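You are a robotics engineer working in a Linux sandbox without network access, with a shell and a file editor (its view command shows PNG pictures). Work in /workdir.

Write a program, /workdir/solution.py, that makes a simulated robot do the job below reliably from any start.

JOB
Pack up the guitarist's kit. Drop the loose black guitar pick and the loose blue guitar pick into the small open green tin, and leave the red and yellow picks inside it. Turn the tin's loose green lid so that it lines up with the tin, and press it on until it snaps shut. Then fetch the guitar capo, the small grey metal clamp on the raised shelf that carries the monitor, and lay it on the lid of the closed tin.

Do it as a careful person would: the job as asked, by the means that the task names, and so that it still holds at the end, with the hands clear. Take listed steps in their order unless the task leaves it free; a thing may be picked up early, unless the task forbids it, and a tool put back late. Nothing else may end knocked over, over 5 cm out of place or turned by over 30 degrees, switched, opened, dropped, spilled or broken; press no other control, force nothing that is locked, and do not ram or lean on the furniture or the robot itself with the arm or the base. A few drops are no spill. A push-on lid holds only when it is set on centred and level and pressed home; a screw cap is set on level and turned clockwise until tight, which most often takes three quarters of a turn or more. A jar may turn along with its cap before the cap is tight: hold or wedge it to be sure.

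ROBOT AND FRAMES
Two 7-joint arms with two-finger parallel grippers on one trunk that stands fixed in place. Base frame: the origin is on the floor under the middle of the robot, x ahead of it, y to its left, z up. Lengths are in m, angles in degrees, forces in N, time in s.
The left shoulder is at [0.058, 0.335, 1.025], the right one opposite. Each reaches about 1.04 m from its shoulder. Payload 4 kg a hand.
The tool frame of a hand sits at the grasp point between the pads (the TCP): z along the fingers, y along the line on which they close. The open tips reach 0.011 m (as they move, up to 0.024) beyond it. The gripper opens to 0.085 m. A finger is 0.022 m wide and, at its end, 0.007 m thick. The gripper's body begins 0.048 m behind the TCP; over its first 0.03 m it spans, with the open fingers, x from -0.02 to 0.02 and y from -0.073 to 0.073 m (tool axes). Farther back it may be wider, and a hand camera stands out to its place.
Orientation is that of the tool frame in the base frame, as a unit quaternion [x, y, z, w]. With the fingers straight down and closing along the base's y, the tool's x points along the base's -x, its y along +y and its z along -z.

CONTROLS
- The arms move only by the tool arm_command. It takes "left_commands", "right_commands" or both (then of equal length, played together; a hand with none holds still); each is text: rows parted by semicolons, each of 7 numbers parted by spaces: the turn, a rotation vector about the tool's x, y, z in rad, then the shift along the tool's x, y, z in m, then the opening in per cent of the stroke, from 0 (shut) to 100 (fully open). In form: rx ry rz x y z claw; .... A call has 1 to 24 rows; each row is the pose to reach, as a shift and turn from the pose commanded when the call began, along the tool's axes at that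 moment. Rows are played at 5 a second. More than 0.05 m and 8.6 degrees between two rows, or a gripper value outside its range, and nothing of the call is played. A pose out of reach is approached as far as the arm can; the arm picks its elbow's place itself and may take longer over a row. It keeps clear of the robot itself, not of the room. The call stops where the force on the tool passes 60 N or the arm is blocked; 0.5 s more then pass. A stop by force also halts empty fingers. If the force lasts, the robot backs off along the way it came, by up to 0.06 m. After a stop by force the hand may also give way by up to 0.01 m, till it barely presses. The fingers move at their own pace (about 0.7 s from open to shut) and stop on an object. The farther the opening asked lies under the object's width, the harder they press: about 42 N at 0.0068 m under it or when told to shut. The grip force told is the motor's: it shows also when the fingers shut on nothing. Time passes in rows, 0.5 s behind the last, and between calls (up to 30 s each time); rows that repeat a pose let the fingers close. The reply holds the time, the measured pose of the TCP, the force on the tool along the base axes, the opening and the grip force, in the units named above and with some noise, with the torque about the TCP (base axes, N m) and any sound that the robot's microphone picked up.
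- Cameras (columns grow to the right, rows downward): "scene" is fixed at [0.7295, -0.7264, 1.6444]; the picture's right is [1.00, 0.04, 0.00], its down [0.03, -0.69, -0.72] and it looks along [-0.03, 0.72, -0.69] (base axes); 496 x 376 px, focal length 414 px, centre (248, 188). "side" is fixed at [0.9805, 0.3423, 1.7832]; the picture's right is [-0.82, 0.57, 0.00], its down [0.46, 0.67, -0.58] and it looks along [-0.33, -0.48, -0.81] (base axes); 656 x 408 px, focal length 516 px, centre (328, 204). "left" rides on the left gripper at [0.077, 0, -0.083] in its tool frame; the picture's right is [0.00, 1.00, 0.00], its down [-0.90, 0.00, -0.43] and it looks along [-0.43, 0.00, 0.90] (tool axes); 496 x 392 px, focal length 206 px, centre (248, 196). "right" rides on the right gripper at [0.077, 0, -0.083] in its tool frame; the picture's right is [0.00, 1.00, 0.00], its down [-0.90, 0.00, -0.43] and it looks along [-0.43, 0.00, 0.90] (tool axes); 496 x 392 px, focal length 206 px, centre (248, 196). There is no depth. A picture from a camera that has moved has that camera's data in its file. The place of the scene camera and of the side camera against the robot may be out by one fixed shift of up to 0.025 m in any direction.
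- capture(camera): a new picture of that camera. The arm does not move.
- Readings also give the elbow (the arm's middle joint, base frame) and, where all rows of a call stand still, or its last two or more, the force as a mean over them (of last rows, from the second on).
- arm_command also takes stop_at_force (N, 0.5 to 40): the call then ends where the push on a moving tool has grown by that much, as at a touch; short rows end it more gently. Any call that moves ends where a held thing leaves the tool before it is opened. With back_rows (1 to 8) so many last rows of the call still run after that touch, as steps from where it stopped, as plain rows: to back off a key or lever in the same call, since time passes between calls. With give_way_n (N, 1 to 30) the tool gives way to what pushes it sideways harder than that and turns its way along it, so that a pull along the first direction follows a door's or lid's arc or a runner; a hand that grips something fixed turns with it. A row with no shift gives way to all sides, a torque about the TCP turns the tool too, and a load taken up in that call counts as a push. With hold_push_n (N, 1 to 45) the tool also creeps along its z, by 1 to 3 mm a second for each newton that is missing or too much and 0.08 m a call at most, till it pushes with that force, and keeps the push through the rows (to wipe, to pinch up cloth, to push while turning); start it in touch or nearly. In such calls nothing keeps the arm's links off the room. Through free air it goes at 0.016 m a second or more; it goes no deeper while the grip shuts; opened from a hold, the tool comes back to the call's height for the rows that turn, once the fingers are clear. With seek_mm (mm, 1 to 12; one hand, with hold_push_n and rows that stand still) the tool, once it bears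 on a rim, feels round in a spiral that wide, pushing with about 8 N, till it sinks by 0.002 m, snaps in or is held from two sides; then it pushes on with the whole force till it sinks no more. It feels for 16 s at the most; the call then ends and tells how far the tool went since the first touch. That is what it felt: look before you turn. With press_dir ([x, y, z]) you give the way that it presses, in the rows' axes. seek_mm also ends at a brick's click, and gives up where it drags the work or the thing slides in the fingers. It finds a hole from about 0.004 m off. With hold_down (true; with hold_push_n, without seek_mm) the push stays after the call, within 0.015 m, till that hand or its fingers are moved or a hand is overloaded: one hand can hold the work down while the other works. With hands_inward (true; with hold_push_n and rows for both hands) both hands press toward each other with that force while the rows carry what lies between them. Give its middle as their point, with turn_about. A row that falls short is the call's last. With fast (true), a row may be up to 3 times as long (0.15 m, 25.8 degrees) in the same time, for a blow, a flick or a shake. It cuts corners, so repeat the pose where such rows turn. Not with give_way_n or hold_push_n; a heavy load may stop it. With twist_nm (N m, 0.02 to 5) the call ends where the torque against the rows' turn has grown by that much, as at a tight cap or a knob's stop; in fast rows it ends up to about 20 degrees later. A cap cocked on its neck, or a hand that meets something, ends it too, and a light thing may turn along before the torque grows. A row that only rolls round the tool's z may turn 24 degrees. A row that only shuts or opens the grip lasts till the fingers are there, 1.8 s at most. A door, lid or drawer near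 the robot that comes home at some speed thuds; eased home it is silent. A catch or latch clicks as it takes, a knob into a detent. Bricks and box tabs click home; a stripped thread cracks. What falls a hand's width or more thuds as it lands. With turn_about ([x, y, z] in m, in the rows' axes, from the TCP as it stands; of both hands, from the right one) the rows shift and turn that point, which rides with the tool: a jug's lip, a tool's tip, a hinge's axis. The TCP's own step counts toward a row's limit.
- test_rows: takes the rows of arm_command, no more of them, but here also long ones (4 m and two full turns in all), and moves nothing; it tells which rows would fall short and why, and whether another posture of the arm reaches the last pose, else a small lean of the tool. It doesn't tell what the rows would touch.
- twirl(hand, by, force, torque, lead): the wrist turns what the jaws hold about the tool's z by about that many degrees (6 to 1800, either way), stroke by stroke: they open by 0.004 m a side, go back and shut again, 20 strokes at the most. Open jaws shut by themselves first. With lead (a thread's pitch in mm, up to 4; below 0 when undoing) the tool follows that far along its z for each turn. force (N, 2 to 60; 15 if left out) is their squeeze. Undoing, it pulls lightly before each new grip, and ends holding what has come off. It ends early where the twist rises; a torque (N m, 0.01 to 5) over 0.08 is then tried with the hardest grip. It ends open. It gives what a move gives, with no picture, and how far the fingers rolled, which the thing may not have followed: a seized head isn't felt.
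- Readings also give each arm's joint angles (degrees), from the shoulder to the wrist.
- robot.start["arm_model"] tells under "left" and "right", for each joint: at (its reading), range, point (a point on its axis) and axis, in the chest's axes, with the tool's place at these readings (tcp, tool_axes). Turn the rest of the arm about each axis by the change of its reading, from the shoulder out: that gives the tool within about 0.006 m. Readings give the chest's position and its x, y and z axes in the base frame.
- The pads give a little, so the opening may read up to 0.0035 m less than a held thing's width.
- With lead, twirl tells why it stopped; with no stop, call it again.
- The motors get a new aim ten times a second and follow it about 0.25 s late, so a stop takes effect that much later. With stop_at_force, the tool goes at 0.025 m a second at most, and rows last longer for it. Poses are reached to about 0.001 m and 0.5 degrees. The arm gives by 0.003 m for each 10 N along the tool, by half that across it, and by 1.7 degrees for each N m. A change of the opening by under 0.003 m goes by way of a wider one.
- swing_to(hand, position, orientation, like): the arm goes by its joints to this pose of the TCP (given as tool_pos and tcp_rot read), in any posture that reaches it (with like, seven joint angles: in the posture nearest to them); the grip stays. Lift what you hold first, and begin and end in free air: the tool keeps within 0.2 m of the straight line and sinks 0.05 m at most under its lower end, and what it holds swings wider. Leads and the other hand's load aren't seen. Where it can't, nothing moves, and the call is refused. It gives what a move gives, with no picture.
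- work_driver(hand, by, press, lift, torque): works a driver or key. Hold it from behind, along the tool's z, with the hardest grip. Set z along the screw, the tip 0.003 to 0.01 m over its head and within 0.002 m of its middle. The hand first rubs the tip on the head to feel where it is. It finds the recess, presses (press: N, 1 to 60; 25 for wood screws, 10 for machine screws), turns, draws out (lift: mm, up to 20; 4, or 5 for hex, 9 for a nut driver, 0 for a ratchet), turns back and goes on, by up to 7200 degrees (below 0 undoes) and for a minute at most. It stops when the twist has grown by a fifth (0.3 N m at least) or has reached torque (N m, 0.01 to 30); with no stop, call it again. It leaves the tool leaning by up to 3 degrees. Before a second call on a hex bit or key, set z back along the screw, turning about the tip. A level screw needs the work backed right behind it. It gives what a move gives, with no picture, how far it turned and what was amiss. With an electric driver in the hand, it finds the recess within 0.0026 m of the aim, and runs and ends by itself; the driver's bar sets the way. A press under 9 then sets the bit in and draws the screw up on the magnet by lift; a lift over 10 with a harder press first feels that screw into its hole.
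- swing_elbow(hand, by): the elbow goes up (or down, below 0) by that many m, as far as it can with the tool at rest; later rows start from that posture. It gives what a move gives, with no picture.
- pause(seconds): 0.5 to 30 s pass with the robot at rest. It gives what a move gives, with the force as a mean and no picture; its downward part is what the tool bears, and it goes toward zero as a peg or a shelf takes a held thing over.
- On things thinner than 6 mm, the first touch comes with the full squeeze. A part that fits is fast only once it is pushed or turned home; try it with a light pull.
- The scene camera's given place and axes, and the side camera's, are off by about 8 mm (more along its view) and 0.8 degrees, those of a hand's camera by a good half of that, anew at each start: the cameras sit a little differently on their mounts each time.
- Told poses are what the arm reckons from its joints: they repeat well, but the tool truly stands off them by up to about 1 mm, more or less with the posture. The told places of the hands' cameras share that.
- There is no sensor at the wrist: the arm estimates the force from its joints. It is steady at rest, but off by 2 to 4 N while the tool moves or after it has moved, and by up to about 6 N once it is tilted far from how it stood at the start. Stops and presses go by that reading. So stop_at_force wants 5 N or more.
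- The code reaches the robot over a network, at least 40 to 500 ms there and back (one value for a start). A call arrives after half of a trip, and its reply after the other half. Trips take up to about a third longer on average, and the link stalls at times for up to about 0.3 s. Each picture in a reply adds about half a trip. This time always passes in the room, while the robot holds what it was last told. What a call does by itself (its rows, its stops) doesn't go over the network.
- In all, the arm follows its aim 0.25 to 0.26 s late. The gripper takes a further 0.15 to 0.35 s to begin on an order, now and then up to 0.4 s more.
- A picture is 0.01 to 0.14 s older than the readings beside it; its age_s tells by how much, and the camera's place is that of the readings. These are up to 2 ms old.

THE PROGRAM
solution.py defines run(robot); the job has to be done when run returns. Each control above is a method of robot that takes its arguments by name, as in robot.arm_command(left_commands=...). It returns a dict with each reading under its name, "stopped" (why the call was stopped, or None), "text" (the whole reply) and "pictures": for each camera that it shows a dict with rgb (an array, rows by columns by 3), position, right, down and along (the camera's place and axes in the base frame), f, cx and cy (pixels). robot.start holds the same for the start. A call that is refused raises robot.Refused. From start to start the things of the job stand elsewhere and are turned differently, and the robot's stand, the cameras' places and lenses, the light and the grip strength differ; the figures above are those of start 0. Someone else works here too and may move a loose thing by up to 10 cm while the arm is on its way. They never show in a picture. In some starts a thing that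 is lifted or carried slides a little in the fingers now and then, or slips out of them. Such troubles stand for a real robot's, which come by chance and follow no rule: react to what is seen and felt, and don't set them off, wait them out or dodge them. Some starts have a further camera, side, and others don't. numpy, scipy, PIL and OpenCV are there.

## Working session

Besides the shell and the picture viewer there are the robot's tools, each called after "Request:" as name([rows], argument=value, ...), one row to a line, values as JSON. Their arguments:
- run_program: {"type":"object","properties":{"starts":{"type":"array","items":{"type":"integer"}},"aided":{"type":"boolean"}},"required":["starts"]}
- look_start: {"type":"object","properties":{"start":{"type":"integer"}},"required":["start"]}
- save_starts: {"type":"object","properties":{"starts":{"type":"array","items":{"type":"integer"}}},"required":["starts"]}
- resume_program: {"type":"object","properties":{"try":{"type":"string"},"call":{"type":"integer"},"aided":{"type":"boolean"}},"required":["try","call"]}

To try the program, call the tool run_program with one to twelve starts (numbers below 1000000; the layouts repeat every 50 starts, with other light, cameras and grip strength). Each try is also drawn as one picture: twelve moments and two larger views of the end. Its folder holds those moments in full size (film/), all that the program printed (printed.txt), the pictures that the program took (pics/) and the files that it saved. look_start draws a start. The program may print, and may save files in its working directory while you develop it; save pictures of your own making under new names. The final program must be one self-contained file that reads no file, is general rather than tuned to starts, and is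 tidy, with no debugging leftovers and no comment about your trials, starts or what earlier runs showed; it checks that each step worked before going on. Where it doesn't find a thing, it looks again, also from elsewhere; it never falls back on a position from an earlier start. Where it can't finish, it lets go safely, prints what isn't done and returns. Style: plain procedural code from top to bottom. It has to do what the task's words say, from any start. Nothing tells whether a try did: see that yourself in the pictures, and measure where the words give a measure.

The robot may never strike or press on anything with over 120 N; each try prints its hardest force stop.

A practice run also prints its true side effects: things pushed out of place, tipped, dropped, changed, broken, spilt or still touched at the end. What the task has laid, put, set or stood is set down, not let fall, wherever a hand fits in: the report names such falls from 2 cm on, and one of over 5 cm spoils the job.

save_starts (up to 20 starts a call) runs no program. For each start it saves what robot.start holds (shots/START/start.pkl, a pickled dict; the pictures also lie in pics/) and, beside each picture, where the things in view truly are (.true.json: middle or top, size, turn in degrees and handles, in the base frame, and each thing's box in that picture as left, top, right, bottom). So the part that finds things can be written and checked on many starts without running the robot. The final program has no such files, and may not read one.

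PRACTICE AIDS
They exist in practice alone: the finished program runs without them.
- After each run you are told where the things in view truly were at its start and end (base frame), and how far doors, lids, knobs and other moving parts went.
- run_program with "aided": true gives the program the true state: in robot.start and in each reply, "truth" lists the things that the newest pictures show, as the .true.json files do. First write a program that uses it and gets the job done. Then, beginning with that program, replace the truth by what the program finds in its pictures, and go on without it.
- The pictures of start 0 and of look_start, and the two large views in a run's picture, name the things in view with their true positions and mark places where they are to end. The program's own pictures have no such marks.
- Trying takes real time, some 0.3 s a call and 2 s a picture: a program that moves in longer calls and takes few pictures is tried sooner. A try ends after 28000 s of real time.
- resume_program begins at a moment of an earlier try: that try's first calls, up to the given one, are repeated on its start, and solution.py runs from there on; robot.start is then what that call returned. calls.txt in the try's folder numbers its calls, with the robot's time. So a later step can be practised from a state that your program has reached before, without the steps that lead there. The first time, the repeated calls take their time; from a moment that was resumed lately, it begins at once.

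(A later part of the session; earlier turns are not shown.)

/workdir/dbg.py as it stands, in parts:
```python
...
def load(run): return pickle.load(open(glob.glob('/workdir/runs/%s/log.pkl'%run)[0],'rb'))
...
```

```bash
cd /workdir; python3 - <<'E'
import pickle,glob,numpy as np
R=[]
for f in sorted(glob.glob('runs/022*/out.pkl')):
    r=pickle.load(open(f,'rb')); R+=r; print(f[5:16],len(r),sum(x[7] for x in r),sum(x[8] for x in r),'stops',sum(x[6] for x in r),{b:'%d/%d'%(sum(x[8] for x in r if x[3]==b),sum(1 for x in r if x[3]==b)) for b in range(4)})
for k,n in ((1,'way'),(2,'lean'),(3,'back'),(4,'sq'),(5,'push'),(6,'stop')):
    print(n,{float(v):'%d,%d/%d'%(sum(x[7] for x in R if x[k]==v),sum(x[8] for x in R if x[k]==v),sum(1 for x in R if x[k]==v)) for v in sorted({x[k] for x in R})})
for b in range(4):
    print('back',b,{('sq',s):'%d/%d'%(sum(x[8] for x in R if x[3]==b and x[4]==s),sum(1 for x in R if x[3]==b and x[4]==s)) for s in (1.4,1.8,2.3)},{('p',s):'%d/%d'%(sum(x[8] for x in R if x[3]==b and x[5]==s),sum(1 for x in R if x[3]==b and x[5]==s)) for s in (0.5,1.5,3)})
print('force of lost',[round(x[9],1) for x in R if x[7] and not x[8]]); print('kept force pct',np.percentile([x[9] for x in R if x[8]],[0,5,25,50,95]))
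E
grep -c ASTRAY runs/022*/trace.txt; tail -9 runs/022_start60/trace.txt | cut -c1-170
```

```text
022_start53 51 34 30 stops 51 {0: '7/8', 1: '9/11', 2: '3/11', 3: '11/21'}
022_start54 52 43 42 stops 52 {0: '12/15', 1: '14/15', 2: '10/12', 3: '6/10'}
022_start57 52 28 27 stops 52 {0: '7/12', 1: '5/15', 2: '10/15', 3: '5/10'}
022_start60 42 30 29 stops 42 {0: '6/9', 1: '13/13', 2: '6/8', 3: '4/12'}
022_start62 52 26 25 stops 52 {0: '12/16', 1: '6/11', 2: '4/10', 3: '3/15'}
022_start88 52 27 27 stops 52 {0: '5/10', 1: '10/17', 2: '7/14', 3: '5/11'}
way {0.0: '180,174/276', 1.0: '1,0/5', 2.0: '7,6/20'}
lean {17.0: '154,149/221', 23.0: '24,22/47', 29.0: '1,0/5', 35.0: '8,8/22', 42.0: '1,1/5', 49.0: '0,0/1'}
back {0.0: '49,49/70', 1.0: '59,57/82', 2.0: '41,40/70', 3.0: '39,34/79'}
sq {1.4: '70,68/102', 1.8: '63,59/96', 2.3: '55,53/103'}
push {0.5: '62,62/95', 1.5: '58,55/102', 3.0: '68,63/104'}
stop {1.0: '188,180/301'}
back 0 {('sq', 1.4): '19/25', ('sq', 1.8): '15/21', ('sq', 2.3): '15/24'} {('p', 0.5): '15/23', ('p', 1.5): '19/27', ('p', 3): '15/20'}
back 1 {('sq', 1.4): '23/32', ('sq', 1.8): '15/23', ('sq', 2.3): '19/27'} {('p', 0.5): '23/29', ('p', 1.5): '17/26', ('p', 3): '17/27'}
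back 2 {('sq', 1.4): '13/22', ('sq', 1.8): '16/22', ('sq', 2.3): '11/26'} {('p', 0.5): '14/23', ('p', 1.5): '7/20', ('p', 3): '19/27'}
back 3 {('sq', 1.4): '13/23', ('sq', 1.8): '13/30', ('sq', 2.3): '8/26'} {('p', 0.5): '10/20', ('p', 1.5): '12/29', ('p', 3): '12/30'}
force of lost [4.6, 2.9, 0.7, 0.7, 2.5, 0.9, 1.0, 3.9]
kept force pct [0.5 1.  2.1 2.9 5.3]
runs/022_start53/trace.txt:0
runs/022_start54/trace.txt:0
runs/022_start57/trace.txt:0
runs/022_start60/trace.txt:0
runs/022_start62/trace.txt:3
runs/022_start88/trace.txt:0
   saw blue [  0.7619   0.0013   0.8212 125.125 ] 
  r t=914 [0.7629 0.0017 0.8604] 35 17 err [-0.1 -0.7  0. ] F [0.9, -0.1, -1.6] g 0.0323 0.0   {'stop_at_force': 8}
  r t=916 [0.7629 0.0017 0.8364] 35 17 err [-0.1 -0.1  7.8] F [-0.1, -0.8, 0.4] g 0.0323 0.1 TOUCH  {'stop_at_force': 5}
  r t=918 [0.7628 0.0016 0.8412] 35 17 err [0.5 0.8 3.8] F [-0.2, -0.7, 2.7] g 0.0248 3.9   
  r t=919 [0.7628 0.0016 0.8512] 35 17 err [ 0.2  0.7 -0.1] F [1.4, -1.2, -2.3] g 0.0248 2.9   
  r t=921 [0.7628 0.0016 0.8732] 55 17 err [-0.4  0.1  0.1] F [1.4, -0.9, -2.8] g 0.0248 2.8   
  r t=923 [0.7628 0.0016 0.8512] 35 17 err [0.3 0.  0.3] F [0.1, -0.1, -1.2] g 0.0248 2.4   
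  r t=924 [0.7628 0.0016 0.8442] 35 17 err [ 0.2 -0.1  0.7] F [1.3, 0.0, 0.5] g 0.0248 3.0   
  r t=926 [0.7628 0.0016 0.8442] 35 17 err [ 0.2 -0.4  0.2] F [1.1, -0.1, 0.9] g 0.0323 0.1   
```

```bash
cd /workdir && cat build.sh && wc -l motion.py fake.py seeing.py job.py && cat motion.py
```

```text
#!/bin/sh
cd /workdir
if [ "$1" = final ]; then cat motion.py seeing.py job.py | grep -v '#DEBUG$' | sed 's/#FINAL //' > solution.py
else cat motion.py fake.py seeing.py job.py > solution.py; fi
python3 -m py_compile solution.py && wc -l solution.py
  254 motion.py
   25 fake.py
  286 seeing.py
  594 job.py
 1159 total
"""Packs the guitarist's kit: two picks into the tin, the lid pressed on, the capo laid on top."""
import itertools

import cv2
import numpy as np
from scipy.spatial.transform import Rotation

# A thing's place is [x, y, z of its top, heading of its long axis]; metres and degrees.
DESK, SHELF = 0.82, 0.975
TIN = np.array([0.082, 0.062, 0.020])
LID = np.array([0.086, 0.066, 0.008])
BAR = np.array([0.070, 0.015, 0.016])
PICK_HEIGHT, TIN_FLOOR, CLOSED_TOP = 0.0012, DESK + 0.004, DESK + 0.022
CAPO_MIDDLE = 0.0195
SIZES = {'tin': TIN, 'lid': LID, 'closed tin': np.array([0.086, 0.066, 0.022]), 'black': (0.024, 0.02), 'blue': (0.024, 0.02)}
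KEYS = DESK + 0.010
WORK_AREA, SHELF_AREA, CELL = ((0.502, 0.92), (-0.35, 0.55)), ((0.93, 1.10), (-0.55, -0.05)), 0.0015
# Ways to pinch a pick by its rim: turn from its axis, width, middle (toward the tip, to the left).
PINCHES = ((0, 0.0254, 0, 0), (66.3, 0.021, -0.00615, -0.00115), (-66.3, 0.021, -0.00615, 0.00115))
# Tall furniture round the work area (place, length and width): the rack with the shelf, the drawer unit.
FURNITURE = [(np.array([1.125, 0, SHELF, 0]), (0.40, 2.0)), (np.array([0.975, 0.63, 0.985, 0]), (0.40, 0.50))]
# Poses from which the desk is seen (x, y, heading, lean); the first six cover all of it.
LOOKOUTS = ((0.47, 0.27, 0, 25), (0.58, 0.27, 0, 25), (0.68, 0.25, 0, 30), (0.47, -0.03, 0, 25), (0.58, -0.03, 0, 25), (0.68, -0.03, 0, 30),
            (0.50, 0.40, -20, 30), (0.52, 0.12, -30, 20), (0.68, 0.12, -15, 35), (0.52, -0.18, 25, 30), (0.70, -0.22, 15, 35))
LOOKOUT_HEIGHT = DESK + 0.135
SHELF_LOOKOUTS = ((0.84, -0.30, 0), (0.88, -0.22, 0), (0.88, -0.38, 0))
# How far a tin that is out of reach is pulled nearer for each degree that it is turned.
PULL = 0.0015
# The way of the lid's low corner from the tin's: mm along both walls, mm up, and how far the lid is tipped.
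HOOKING = ((-5, 10, 0), (-5, 5, 1), (-5, 0, 1), (-5, -3.5, 1), (-5, -3.5, 1), (-2, -3.5, 1), (1, -3.5, 1), (3.5, -3.5, 1),
           (3.7, -3.5, 0.8), (3.9, -3.5, 0.6), (4.1, -3.5, 0.4), (4.3, -3.5, 0.2), (4.5, -3.5, 0), (4.5, -3.5, 0))

SHOULDER = {'left': np.array([0.058, 0.335, 1.025]), 'right': np.array([0.058, -0.335, 1.025])}
WRIST_REACH = 0.712
FULL_GAP = 0.085
UP = np.array([0.0, 0.0, 1.0])

state = {}


# ---------------------------------------------------------------- geometry

def unit(az):
    return np.array([np.cos(np.radians(az)), np.sin(np.radians(az)), 0.0])


def wrap(angle, period=360):
    return (angle + period / 2) % period - period / 2


def apart(a, b):
    return np.hypot(a[0] - b[0], a[1] - b[1])


def at_height(place, z):
    return np.array([place[0], place[1], z])


def bearing(hand, pos):
    return np.degrees(np.arctan2(pos[1] - SHOULDER[hand][1], pos[0] - SHOULDER[hand][0]))


def frame(az, lean):
    """Tool axes with the fingers leaning toward heading az, the camera on top and the jaws level."""
    z = unit(az) * np.sin(np.radians(lean)) - UP * np.cos(np.radians(lean))
    y = unit(az - 90)
    return np.column_stack([np.cross(y, z), y, z])


def tip_length(gap):
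    """How far the fingertips stand out beyond the TCP; they move on an arc."""
    return np.sqrt(0.0572 ** 2 - (gap / 2 - 0.005) ** 2) - 0.0329


def toe(az, lean, gap):
    """From the TCP to the middle between the two lowest corners of the fingertips."""
    return frame(az, lean) @ [-0.011, 0, tip_length(gap)]


def reachable(hand, pos, az, lean):
    wrist = pos - 0.31 * frame(az, lean)[:, 2]
    return np.linalg.norm(wrist - SHOULDER[hand]) < WRIST_REACH and abs(wrap(az - bearing(hand, pos))) < 140


def hand_points(gap):
    """Points on the outside of fingers, gripper, camera and wrist, in the tool frame."""
    points = []
    for back, outs, half in ((0, (0, 0.008), 0.011), (0.008, (0, 0.008), 0.011), (0.017, (0, 0.015), 0.0135),
                             (0.028, (0, 0.018), 0.0135), (0.039, (0, 0.014, 0.028), 0.02), (0.052, (0, 0.016, 0.033), 0.02)):
        points += [(x, side * (gap / 2 + out), tip_length(gap) - back) for x in (-half, 0, half) for out in outs for side in (-1, 1)]
    points += [(x, y, -0.05) for x in (-0.02, 0.02) for y in np.linspace(-0.07, 0.07, 7)]
    points += [(x, y, z) for x, z in ((0.096, -0.072), (0.108, -0.095)) for y in (-0.022, 0.022)]
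    points += [(0.08, y, z) for y in (-0.045, 0.045) for z in (-0.14, -0.18)]
    points += [0.047 * unit(a) + z * UP for a in range(0, 360, 45) for z in (-0.09, -0.14, -0.19, -0.24)]
    return np.array(points)


def clearance(pos, az, lean, gap, boxes):
    """Least distance between the hand and upright boxes; negative inside one."""
    points = pos + hand_points(gap) @ frame(az, lean).T
    least = 1.0
    for place, size in boxes:
        rel = points - place[:3]
        out = np.column_stack([abs(rel @ unit(place[3])) - size[0] / 2, abs(rel @ unit(place[3] + 90)) - size[1] / 2, rel[:, 2]])
        least = min(least, (np.linalg.norm(np.maximum(out, 0), axis=1) + np.minimum(out.max(axis=1), 0)).min())
    return least


def crowding(pos, az, lean, gap, but):
    """Cost of coming near the furniture or any known thing except the one named."""
    things = [(place, SIZES[name]) for name, place in state['places'].items() if name != but] + state['keyboard']
    return (max(0, 0.004 - clearance(pos, az, lean, gap, things)) * 1000
            + max(0, 0.015 - clearance(pos, az, lean, gap, FURNITURE)) * 200)


def outside(points, place, size):
    """How far points (x, y) lie outside a thing's footprint; negative inside."""
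    rel = np.asarray(points)[..., :2] - place[:2]
    return np.maximum(abs(rel @ unit(place[3])[:2]) - size[0] / 2, abs(rel @ unit(place[3] + 90)[:2]) - size[1] / 2)


def desk_grid(z):
    return [np.array([x, y, z]) for x in np.arange(0.53, 0.87, 0.03) for y in np.arange(-0.2, 0.42, 0.03)]


def free_desk(point):
    """Whether a thing let go over this point would lie on the desk, beside the keyboard."""
    return point[0] > WORK_AREA[0][0] + 0.015 and all(outside(point, *box) > 0.03 for box in state['keyboard'])


def facing(place, az):
    """The direction of a thing's long axis that is nearest to az."""
    return az + wrap(place[3] - az, 180)


def around(place, reach):
    return (place[0] - reach, place[0] + reach), (place[1] - reach, place[1] + reach)


# ---------------------------------------------------------------- arms

def read(hand, what):
    return np.array(state['reply'][f'{hand}_{what}'])


def tool_pose(hand):
    return read(hand, 'tool_pos'), Rotation.from_quat(read(hand, 'tcp_rot')).as_matrix()


def adopt(hand, pos, axes):
    """Takes this as the pose that the hand was last told."""
    az = np.degrees(np.arctan2(axes[0, 1], -axes[1, 1]))
    lean = np.degrees(np.arctan2(axes[:, 2] @ unit(az), -axes[2, 2]))
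    state[hand].update(pos=pos, axes=axes, lean=lean, az=bearing(hand, pos) + wrap(az - bearing(hand, pos)))


def play(hand, poses, **options):
    """Leads a hand through poses (position, axes); tells whether it got to the last one."""
    arm = state[hand]
    for first in range(0, len(poses), 24):
        part = poses[first:first + 24]
        rows = [[*Rotation.from_matrix(arm['axes'].T @ axes).as_rotvec(), *(arm['axes'].T @ (pos - arm['pos'])),
                 min(100, arm['gap'] / 0.000851)] for pos, axes in part]
        text = ';'.join(' '.join(f'{value:.5f}' for value in row) for row in rows)
        state['reply'] = state['robot'].arm_command(**{f'{hand}_commands': text}, **options)
        trace(hand, part[-1], options)#DEBUG
        state['snapped'] |= 'snap' in state['reply']['text']
        pos, axes = tool_pose(hand)
        astray = np.linalg.norm(pos - part[-1][0]) > 0.012 or np.linalg.norm(axes - part[-1][1]) > 0.1
        if state['reply']['stopped'] or astray or 'hold_push_n' in options:
            if astray and not state['reply']['stopped']: say('ASTRAY')#DEBUG
            adopt(hand, pos, axes)
            return False
        adopt(hand, *part[-1])
    return True


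def move(hand, pos=None, az=None, lean=None, gap=None, step=0.04, hold=0, **options):
    """Goes straight to a pose, of which what is left out stays; tells whether it got there."""
    arm = state[hand]
    start = np.array([*arm['pos'], arm['az'], arm['lean']])
    goal = np.array([*(arm['pos'] if pos is None else pos), arm['az'] if az is None else az, arm['lean'] if lean is None else lean])
    goal[3] = bearing(hand, goal) + wrap(goal[3] - bearing(hand, goal))
    arm['gap'] = arm['gap'] if gap is None else gap
    change = goal - start
    count = int(np.ceil(max(0.5, np.linalg.norm(change[:3]) / step, np.linalg.norm(change[3:]) / 7.5)))
    way = [start + change * min(1, (i + 1) / count) for i in range(count + hold)]
    return play(hand, [(pose[:3], frame(*pose[3:])) for pose in way], **options)


def aim(hand, pos):
    """The pose to command so that the hand, with its present offset, ends over pos."""
    return pos + at_height(state[hand]['pos'] - read(hand, 'tool_pos'), 0)


def rise(hand, by, **options):
    return move(hand, state[hand]['pos'] + by * UP, **options)


def lift_clear(hand, z):
    """Raises an empty hand to at least this height."""
    for _ in range(2):
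        if state[hand]['pos'][2] < z - 0.002:
            move(hand, at_height(state[hand]['pos'], z))


def feel_down(hand, pos, **options):
    """Sinks slowly toward pos until it touches; returns how far above pos it ended."""
    move(hand, pos, step=0.003, stop_at_force=5, **options)
    return read(hand, 'tool_pos')[2] - pos[2]


def park(hand):
    if not state[hand]['parked']:
        lift_clear(hand, DESK + 0.08)
        move(hand, [0.40, 0.46 if hand == 'left' else -0.46, 1.10], 0, 15)
        state[hand]['parked'] = True


def travel(hand, pos, az, lean, gap):
    """Brings an empty hand to a pose over the desk, with the other arm out of the way."""
    park('right' if hand == 'left' else 'left')
    arm = state[hand]
    arm['parked'] = False
    if apart(arm['pos'], pos) > 0.03 or abs(wrap(arm['az'] - az)) > 25:
        lift_clear(hand, DESK + 0.07)
        if pos[2] < DESK + 0.07:
            move(hand, at_height(pos, DESK + 0.07), az, lean, gap)
    move(hand, pos, az, lean, gap, hold=1)


def carry(hand, pos, az, lean, holds, step=0.025):
    """Moves a held thing to a pose, going on after a stop while it is still held; tells whether it is."""
    for _ in range(4):
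        if move(hand, pos, az, lean, step=step, hold=1) or not holds(hand):
            break
    return holds(hand)


def carry_over_desk(hand, pos, az, lean, holds, avoid):
    """Carries a thing at a level, by a way round the things to avoid where the straight one crosses them."""
    arm = state[hand]
    start, options = arm['pos'], []
    for via in [(start + pos) / 2] + desk_grid(pos[2]):
        way = np.concatenate([np.linspace(start, via, 20), np.linspace(via, pos, 20)])
        lengths = np.linalg.norm(np.diff(way, axis=0), axis=1)
        over = sum(lengths[outside(way[1:], place, size) < 0.025].sum() for place, size in avoid)
        share = lengths[:19].sum() / max(lengths.sum(), 0.001)
        turn = wrap(arm['az'] - bearing(hand, start)) * (1 - share) + wrap(az - bearing(hand, pos)) * share
        pose = via, bearing(hand, via) + turn, arm['lean'] + share * (lean - arm['lean'])
        if not options or reachable(hand, *pose):
            options.append((lengths.sum() + 8 * over + 0.02 * bool(options), pose))
    detour = min(options, key=lambda option: option[0])
    return (detour is options[0] or carry(hand, *detour[1], holds)) and carry(hand, pos, az, lean, holds)
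```

```bash
cd /workdir && cat seeing.py
```

```text
# ---------------------------------------------------------------- pictures

def make_view(picture, tool, gap):
    """A picture as brightness, greenness and blueness, with its camera in the frame of the tool."""
    red, green, blue = np.log(picture['rgb'].astype(np.float32) + 8).transpose(2, 0, 1)
    axes = np.column_stack([picture['right'], picture['down'], picture['along']])
    return {'image': np.dstack([(red + green + blue) / 3, green - red, blue - green]), 'hidden': 0, 'smooth': {},
            'f': picture['f'], 'centre': np.array([picture['cx'], picture['cy']]) - 0.5, 'tool': tool, 'gap': gap,
            'eye': tool[1].T @ (np.array(picture['position']) - tool[0]), 'axes': tool[1].T @ axes}


def project(view, points):
    """Pixels of points given in the tool frame."""
    rel = (points - view['eye']) @ view['axes']
    return view['centre'] + view['f'] * rel[..., :2] / np.maximum(rel[..., 2:], 0.001)


def to_pixels(view, points, places):
    """Pixels of a thing's points (along it, to its left and maybe up) for each of several places."""
    x, y, z, heading = (column.reshape(-1, *[1] * (points.ndim - 1)) for column in np.transpose(places))
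    cos, sin = np.cos(np.radians(heading)), np.sin(np.radians(heading))
    along, left, up = points[..., 0], points[..., 1], points[..., 2:].sum(axis=-1)
    world = np.stack([x + cos * along - sin * left, y + sin * along + cos * left, z + up], axis=-1)
    return project(view, (world - view['tool'][0]) @ view['tool'][1])


def sample(view, pixels, blur):
    """The smoothed picture at these pixels; NaN where it shows nothing."""
    if blur not in view['smooth']:
        view['smooth'][blur] = cv2.GaussianBlur(view['image'], (0, 0), blur) + view['hidden']
    flat = np.clip(pixels, -9, 9999).reshape(len(pixels), -1, 2).astype(np.float32)
    values = cv2.remap(view['smooth'][blur], flat, None, cv2.INTER_LINEAR, borderValue=(np.nan,) * 3)
    return values.reshape(*pixels.shape[:-1], 3)


def hide(view, pixels):
    """Leaves the area spanned by these pixels out of a view."""
    hull = cv2.convexHull(np.round(pixels).astype(np.int32).reshape(-1, 2))
    covered = cv2.dilate(cv2.fillConvexPoly(np.zeros(view['image'].shape[:2], np.uint8), hull, 1), np.ones((5, 5)))
    view.update(hidden=view['hidden'] + np.where(covered, np.nan, 0).astype(np.float32)[..., None], smooth={})


def hide_gripper(view):
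    tip, half = tip_length(view['gap']), view['gap'] / 2
    pad = [(x, half + out, tip - back) for x in (-0.011, 0.011) for out, back in ((0, 0), (0.008, 0), (0.015, 0.009), (0, 0.038), (0.02, 0.038))]
    links = [(x, y, z) for x in (-0.014, 0.02) for y, z in ((half + 0.002, tip - 0.036), (half + 0.031, tip - 0.038), (0.074, -0.07), (0.005, -0.09))]
    body = [(x, y, z) for x, z in ((0.02, -0.055), (0.04, -0.08)) for y in (0, 0.04)]
    for part in (pad, links, body):
        for side in (-1, 1):
            hide(view, project(view, np.array(part) * [1, side, 1]))


def pieces(corners, length):
    """Cuts the line through these corners into pieces of about this length."""
    cuts = [np.linspace(a, b, 1 + max(1, round(np.linalg.norm(b - a) / length))) for a, b in zip(corners, corners[1:])]
    return np.concatenate([np.stack([cut[:-1], cut[1:]], axis=1) for cut in cuts])


def edge_steps(view, ends, blur):
    """Colour on the left minus colour on the right of line pieces, given by their ends in pixels."""
    along = ends[..., 1:, :] - ends[..., :1, :]
    left = along[..., ::-1] * [1, -1] / (np.linalg.norm(along, axis=-1, keepdims=True) + 1e-9) * max(1, blur)
    line = ends[..., :1, :] + along * np.linspace(0.1, 0.9, 5)[:, None]
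    return (sample(view, line + left, blur) - sample(view, line - left, blur)).mean(axis=-2)


def any_contrast(steps):
    return np.linalg.norm(steps * [10, 20, 10], axis=-1)


def green_contrast(steps):
    return np.maximum(steps[..., 1], 0) * 30


def box_contrast(steps):
    """Mostly green against the ground; where the metal mirrors the desk, any edge has to do."""
    return green_contrast(steps) + any_contrast(steps) / 3


def edge_score(strengths):
    return np.nan_to_num(np.log1p(strengths ** 2), nan=0.7).mean(axis=-1)


def best_fit(score, middle, spans, steps):
    """The numbers that score best: a grid on the blurred picture, then ever finer ones on the sharp picture."""
    steps = np.array(steps, float)
    counts = np.round(np.array(spans) / steps)
    for blur in (1.6, 0.8, 0.8, 0.8, 0.8, 0.8):
        lines = [mid + step * np.arange(-count, count + 1) for mid, step, count in zip(middle, steps, counts)]
        grid = np.stack(np.meshgrid(*lines), axis=-1).reshape(-1, len(lines))
        scores = np.concatenate([score(grid[first:first + 2000], blur) for first in range(0, len(grid), 2000)])
        middle, steps, counts = grid[scores.argmax()], steps * 0.5, np.minimum(counts, 2)
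    return middle


def pad_edges(gap):
    """The visible edges of the finger pads, in the tool frame."""
    edges = (((10.4, 7, 0.8), (10.4, 1.5, 0.8), 3), ((8, 0, 0.8), (-8, 0, 0.8), 8), ((-10.4, 0, 4), (-10.4, 0, 34), 8),
             ((10.4, 7.7, 3), (10.4, 7.7, 34), 11), ((10.4, 2.2, 3), (10.4, 2.2, 34), 11))
    millimetres = np.concatenate([pieces(np.array([a, b]), length) for a, b, length in edges])
    one = millimetres * [0.001, 0.001, -0.001] + [0, gap / 2, tip_length(gap)]
    return np.concatenate([one, one * [1, -1, 1]])


def fit_mount(views):
    """Shift and roll of a hand's camera on its mount, from where the finger pads appear."""
    def score(mounts, blur):
        total = 0
        for view in views:
            pixels = project(view, pad_edges(view['gap']) - mounts[:, None, None, :3]) - view['centre']
            pixels += np.radians(mounts[:, 3, None, None, None]) * pixels[..., ::-1] * [1, -1]
            total += edge_score(np.linalg.norm(8 * edge_steps(view, view['centre'] + pixels, blur), axis=-1))
        return total
    rough = best_fit(score, np.zeros(4), (0.016, 0.016, 0.018, 0), (0.0012, 0.0012, 0.002, 1))
    return best_fit(score, rough, (0.002, 0.002, 0.003, 1.6), (0.001, 0.001, 0.0015, 0.8))


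def apply_mount(view, mount):
    view['eye'] = view['eye'] + mount[:3]
    view['axes'] = view['axes'] @ Rotation.from_rotvec([0, 0, np.radians(mount[3])]).as_matrix()
    hide_gripper(view)
    return view


# ---------------------------------------------------------------- finding things

def rectangle(size):
    return pieces(np.array([(1, 1), (-1, 1), (-1, -1), (1, -1), (1, 1)]) * size[:2] / 2, 0.008)


def pick_outline():
    arcs = (((0.0096, 0), 0.0031, (-66, 0, 66)), ((-0.0088, 0.0072), 0.0039, (66, 123, 180)), ((-0.0088, -0.0072), 0.0039, (180, 237, 294)))
    corners = [middle + 1.06 * radius * unit(angle)[:2] for middle, radius, angles in arcs for angle in angles]
    return pieces(np.array(corners + corners[:1]), 0.006)


def capo_outline():
    """Edges of the bar, the frame, the lever and the two blocks, from the middle of the bar's top."""
    lines = (([(-7, 33), (-7, -31), (-3, -35.5), (3, -35.5), (7, -31), (7, 33), (5, 35.5), (-5, 35.5), (-7, 33)], 0),
             ([(9, -36.5), (22, -36.5), (31, -32), (36, -23)], -6), ([(12, -28), (24, -27)], -6),
             ([(37, 28), (41, 0)], -6), ([(27, 28), (31, 0)], -6),
             ([(25, 29), (39, 29), (39, 44), (25, 44), (25, 29)], 2), ([(20, -18), (36, -18), (36, -2), (20, -2), (20, -18)], 7))
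    return np.concatenate([pieces(np.array([(*corner, up) for corner in corners]) / 1000, 0.012) for corners, up in lines])


def silhouette(view, outline, height, places):
    """An upright thing's outline in pixels: its top edge, or its foot where a wall shows."""
    top, foot = to_pixels(view, outline, places), to_pixels(view, outline, places - np.array([0, 0, height, 0]))
    along, down = top[..., 1, :] - top[..., 0, :], foot[..., 0, :] - top[..., 0, :]
    return np.where((along[..., 0] * down[..., 1] > along[..., 1] * down[..., 0])[..., None, None], foot, top)


def fit_outline(view, outline, height, contrast, guess, spans, steps):
    """The place near the guess where the outline lies best on edges, and the colour steps along it."""
    def steps_at(places, blur):
        return edge_steps(view, silhouette(view, outline, height, places), blur)
    place = best_fit(lambda places, blur: edge_score(contrast(steps_at(places, blur))), guess, spans, steps)
    return place, steps_at(place[None], 1.6)[0]


def from_above(view, z, area):
    """The view on a level plane: grid points (x, y) over the area and their colours."""
    points = np.stack(np.meshgrid(np.arange(*area[0], CELL), np.arange(*area[1], CELL), indexing='ij'), axis=-1)
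    return points, sample(view, to_pixels(view, points, [[0, 0, z, 0]])[0], 0.8)


def blurred(values, reach):
    """Local mean of a map over what is known of it."""
    known = cv2.GaussianBlur(np.isfinite(values).astype(np.float32), (0, 0), reach / CELL)
    return cv2.GaussianBlur(np.nan_to_num(values).astype(np.float32), (0, 0), reach / CELL) / np.maximum(known, 0.2)


def peaks(points, strength, least, spacing, count):
    """What a grid holds at the highest local maxima of a map."""
    strength = np.nan_to_num(strength).astype(np.float32)
    top = (strength >= cv2.dilate(strength, np.ones((round(2 * spacing / CELL) + 1,) * 2))) & (strength > least)
    return points[top][np.argsort(-strength[top])[:count]]


def colours_at(view, points, place):
    """The colours of those points of a thing that can be seen."""
    colours = sample(view, to_pixels(view, points, place[None]), 0.8).reshape(-1, 3)
    return colours[np.isfinite(colours[:, 0])]


def sharp_edges(view, outline, place):
    return any_contrast(edge_steps(view, to_pixels(view, outline, place[None]), 0.8))[0]


def find_picks(view, z, area, least):
    """The black and blue picks that a view shows at this height, as (quality, name, place)."""
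    outline, found = pick_outline(), []
    points, colours = from_above(view, z, area)
    spots = (blurred(colours, 0.003) - blurred(colours, 0.011)) * np.isfinite(colours)
    for seed in [seed for cue in (-spots[..., 0], spots[..., 1] + spots[..., 2]) for seed in peaks(points, cue, 0.08, 0.009, 40)]:
        place, steps = fit_outline(view, outline, 0, any_contrast, [*seed, z, 0], (0.006, 0.006, 0, 60), (0.002, 0.002, 1, 12))
        if np.mean(any_contrast(steps) > 0.7) < 0.7:
            continue
        # The outline nearly repeats every third of a turn about its centroid.
        turned = [place + [*(0.0026 * (unit(place[3] + turn) - unit(place[3]))), turn] for turn in (0, 120, -120)]
        fits = [fit_outline(view, outline, 0, any_contrast, guess, (0.002, 0.002, 0, 8), (0.001, 0.001, 1, 4)) for guess in turned]
        place, steps = max(fits, key=lambda fit: edge_score(sharp_edges(view, outline, fit[0])))
        inside, around = (colours_at(view, np.multiply.outer(scales, outline), place) for scales in ((0.2, 0.45, 0.7), (1.5, 1.7)))
        if np.isnan(steps).mean() > 0.15 or min(len(inside), len(around)) < 10 or not area[0][0] < place[0] < area[0][1]:
            continue
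        colour, ground = np.median(inside, axis=0), np.median(around, axis=0)
        unevenness = np.percentile(any_contrast(inside - colour), 80) + np.median(any_contrast(around - ground))
        quality = np.nanpercentile(any_contrast(steps), 15) / (unevenness + 0.3)
        if colour[1] > 0.15 or (colour[0] > ground[0] and colour[2] > 0):
            found.append((quality, 'blue', place))
        elif colour[1] > -0.35 and colour[2] > -0.55 and colour[0] < ground[0] + 0.1:
            found.append((quality, 'black', place))
    return [pick for pick in found if pick[0] > least]


def fit_box(view, name, guess, spans, steps, least_seen):
    """The green box near a guess, as a list of one (quality, name, place) or of none."""
    place, steps = fit_outline(view, rectangle(SIZES[name]), SIZES[name][2], box_contrast, guess, spans, steps)
    seen, good, green = np.isfinite(steps[:, 1]).mean(), (box_contrast(steps) > 1.3).mean(), (green_contrast(steps) > 1.3).mean()
    return [(good, name, place)] if seen > least_seen and good > 0.84 * seen and green > 0.55 * seen else []


def find_boxes(view):
    """The open tin, told by its red and yellow picks, and the lid or the closed tin."""
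    points, colours = from_above(view, DESK + 0.012, np.add(WORK_AREA, (-0.06, 0.02)))
    known = np.isfinite(colours[..., 1])
    if known.mean() < 0.01:
        return []
    vivid = blurred(np.maximum(-colours[..., 1], -colours[..., 2]), 0.003) > 0.55
    green = blurred(colours[..., 1], 0.002) > np.percentile(colours[known, 1], 35) + 0.13
    found = []
    for seed in peaks(points, blurred(known & (green | vivid), 0.018), 0.45, 0.03, 6):
        name = 'tin' if (known & vivid)[np.linalg.norm(points - seed, axis=-1) < 0.038].any() else state['cover']
        box = fit_box(view, name, [*seed, DESK + SIZES[name][2], 0], (0.024, 0.024, 0, 90), (0.003, 0.003, 1, 5), 0.65)
        if not box and state['cover'] == 'lid' and state['lid handled']:
            box = fit_box(view, 'lid', [*seed, DESK + 0.021, 0], (0.03, 0.03, 0.007, 90), (0.003, 0.003, 0.007, 5), 0.65)
        found += box
    return found


def find_keyboard(view):
    """The keyboard, a large dark and busy patch, as a list of one (place, size) or of none."""
    points, colours = from_above(view, KEYS, WORK_AREA)
    busy = blurred(abs(colours[..., 0] - blurred(colours[..., 0], 0.004)), 0.008) > 0.13
    keys = busy & (blurred(colours[..., 2], 0.004) > -0.1) & (abs(blurred(colours[..., 1], 0.004) + 0.05) < 0.07)
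    _, labels, stats, _ = cv2.connectedComponentsWithStats(cv2.morphologyEx(keys.astype(np.uint8), cv2.MORPH_OPEN, np.ones((21, 21))))
    patches = [points[labels == label] for label in range(1, len(stats)) if stats[label, cv2.CC_STAT_AREA] * CELL ** 2 > 0.006]
    return [(np.array([*(patch.min(axis=0) + patch.max(axis=0)) / 2, KEYS, 0]), np.ptp(patch, axis=0)) for patch in patches[:1]]


def outline_guesses(view, outline, z, area):
    """Places where an outline lies on edges, out of a whole area and all headings."""
    points, colours = from_above(view, z, area)
    slope_x, slope_y = np.gradient(cv2.GaussianBlur(colours, (0, 0), 0.7), axis=(0, 1))
    edges = [np.log1p(np.minimum(any_contrast(2 * (slope_y * x - slope_x * y)), 3) ** 2) for x, y, _ in map(unit, range(0, 180, 10))]
    edges = [np.pad(cv2.GaussianBlur(np.nan_to_num(edge, nan=0.7).astype(np.float32), (0, 0), 0.8), 45) for edge in edges]
    rows, columns = points.shape[:2]
    totals = np.zeros((72, rows, columns), np.float32)
    for turn, total in enumerate(totals):
        for a, b in outline[..., :2] @ np.array([unit(5 * turn)[:2], unit(5 * turn + 90)[:2]]):
            row, column = np.round((a + b) / 2 / CELL).astype(int) + 45
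            total += edges[round(np.degrees(np.arctan2(*(b - a)[::-1])) / 10) % 18][row:row + rows, column:column + columns]
    places = np.dstack([points, np.full((rows, columns), z), 5 * totals.argmax(axis=0)])
    return peaks(places, totals.max(axis=0), len(outline), 0.008, 40)


def find_capo(view, z, area):
    """The capo with its bar's top at this height, as (quality, name, place); its heading is from the bar to the frame."""
    outline, found = capo_outline() - [CAPO_MIDDLE, 0, 0], []
    bar = np.stack(np.meshgrid(np.linspace(-0.003, 0.003, 3) - CAPO_MIDDLE, np.linspace(-0.028, 0.028, 15)), axis=-1)
    for guess in outline_guesses(view, outline, z, area):
        place, _ = fit_outline(view, outline, 0, any_contrast, guess, (0.004, 0.004, 0, 4), (0.002, 0.002, 1, 2))
        colours = colours_at(view, bar, place)
        if len(colours) > 20:
            grey = np.median(colours, axis=0)
            quality = edge_score(np.minimum(sharp_edges(view, outline, place), 3)) - 0.1 * np.percentile(any_contrast(colours - grey), 85)
            if quality > 1.3 and -0.2 < grey[1] < 0.03 and grey[2] > -0.22:
                found.append((quality, 'capo', place))
    return found


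def best(found, name):
    """The place of the surest sighting of a thing, or None."""
    sightings = [sighting for sighting in found if sighting[1] == name]
    return max(sightings, key=lambda sighting: sighting[0])[2] if sightings else None
```

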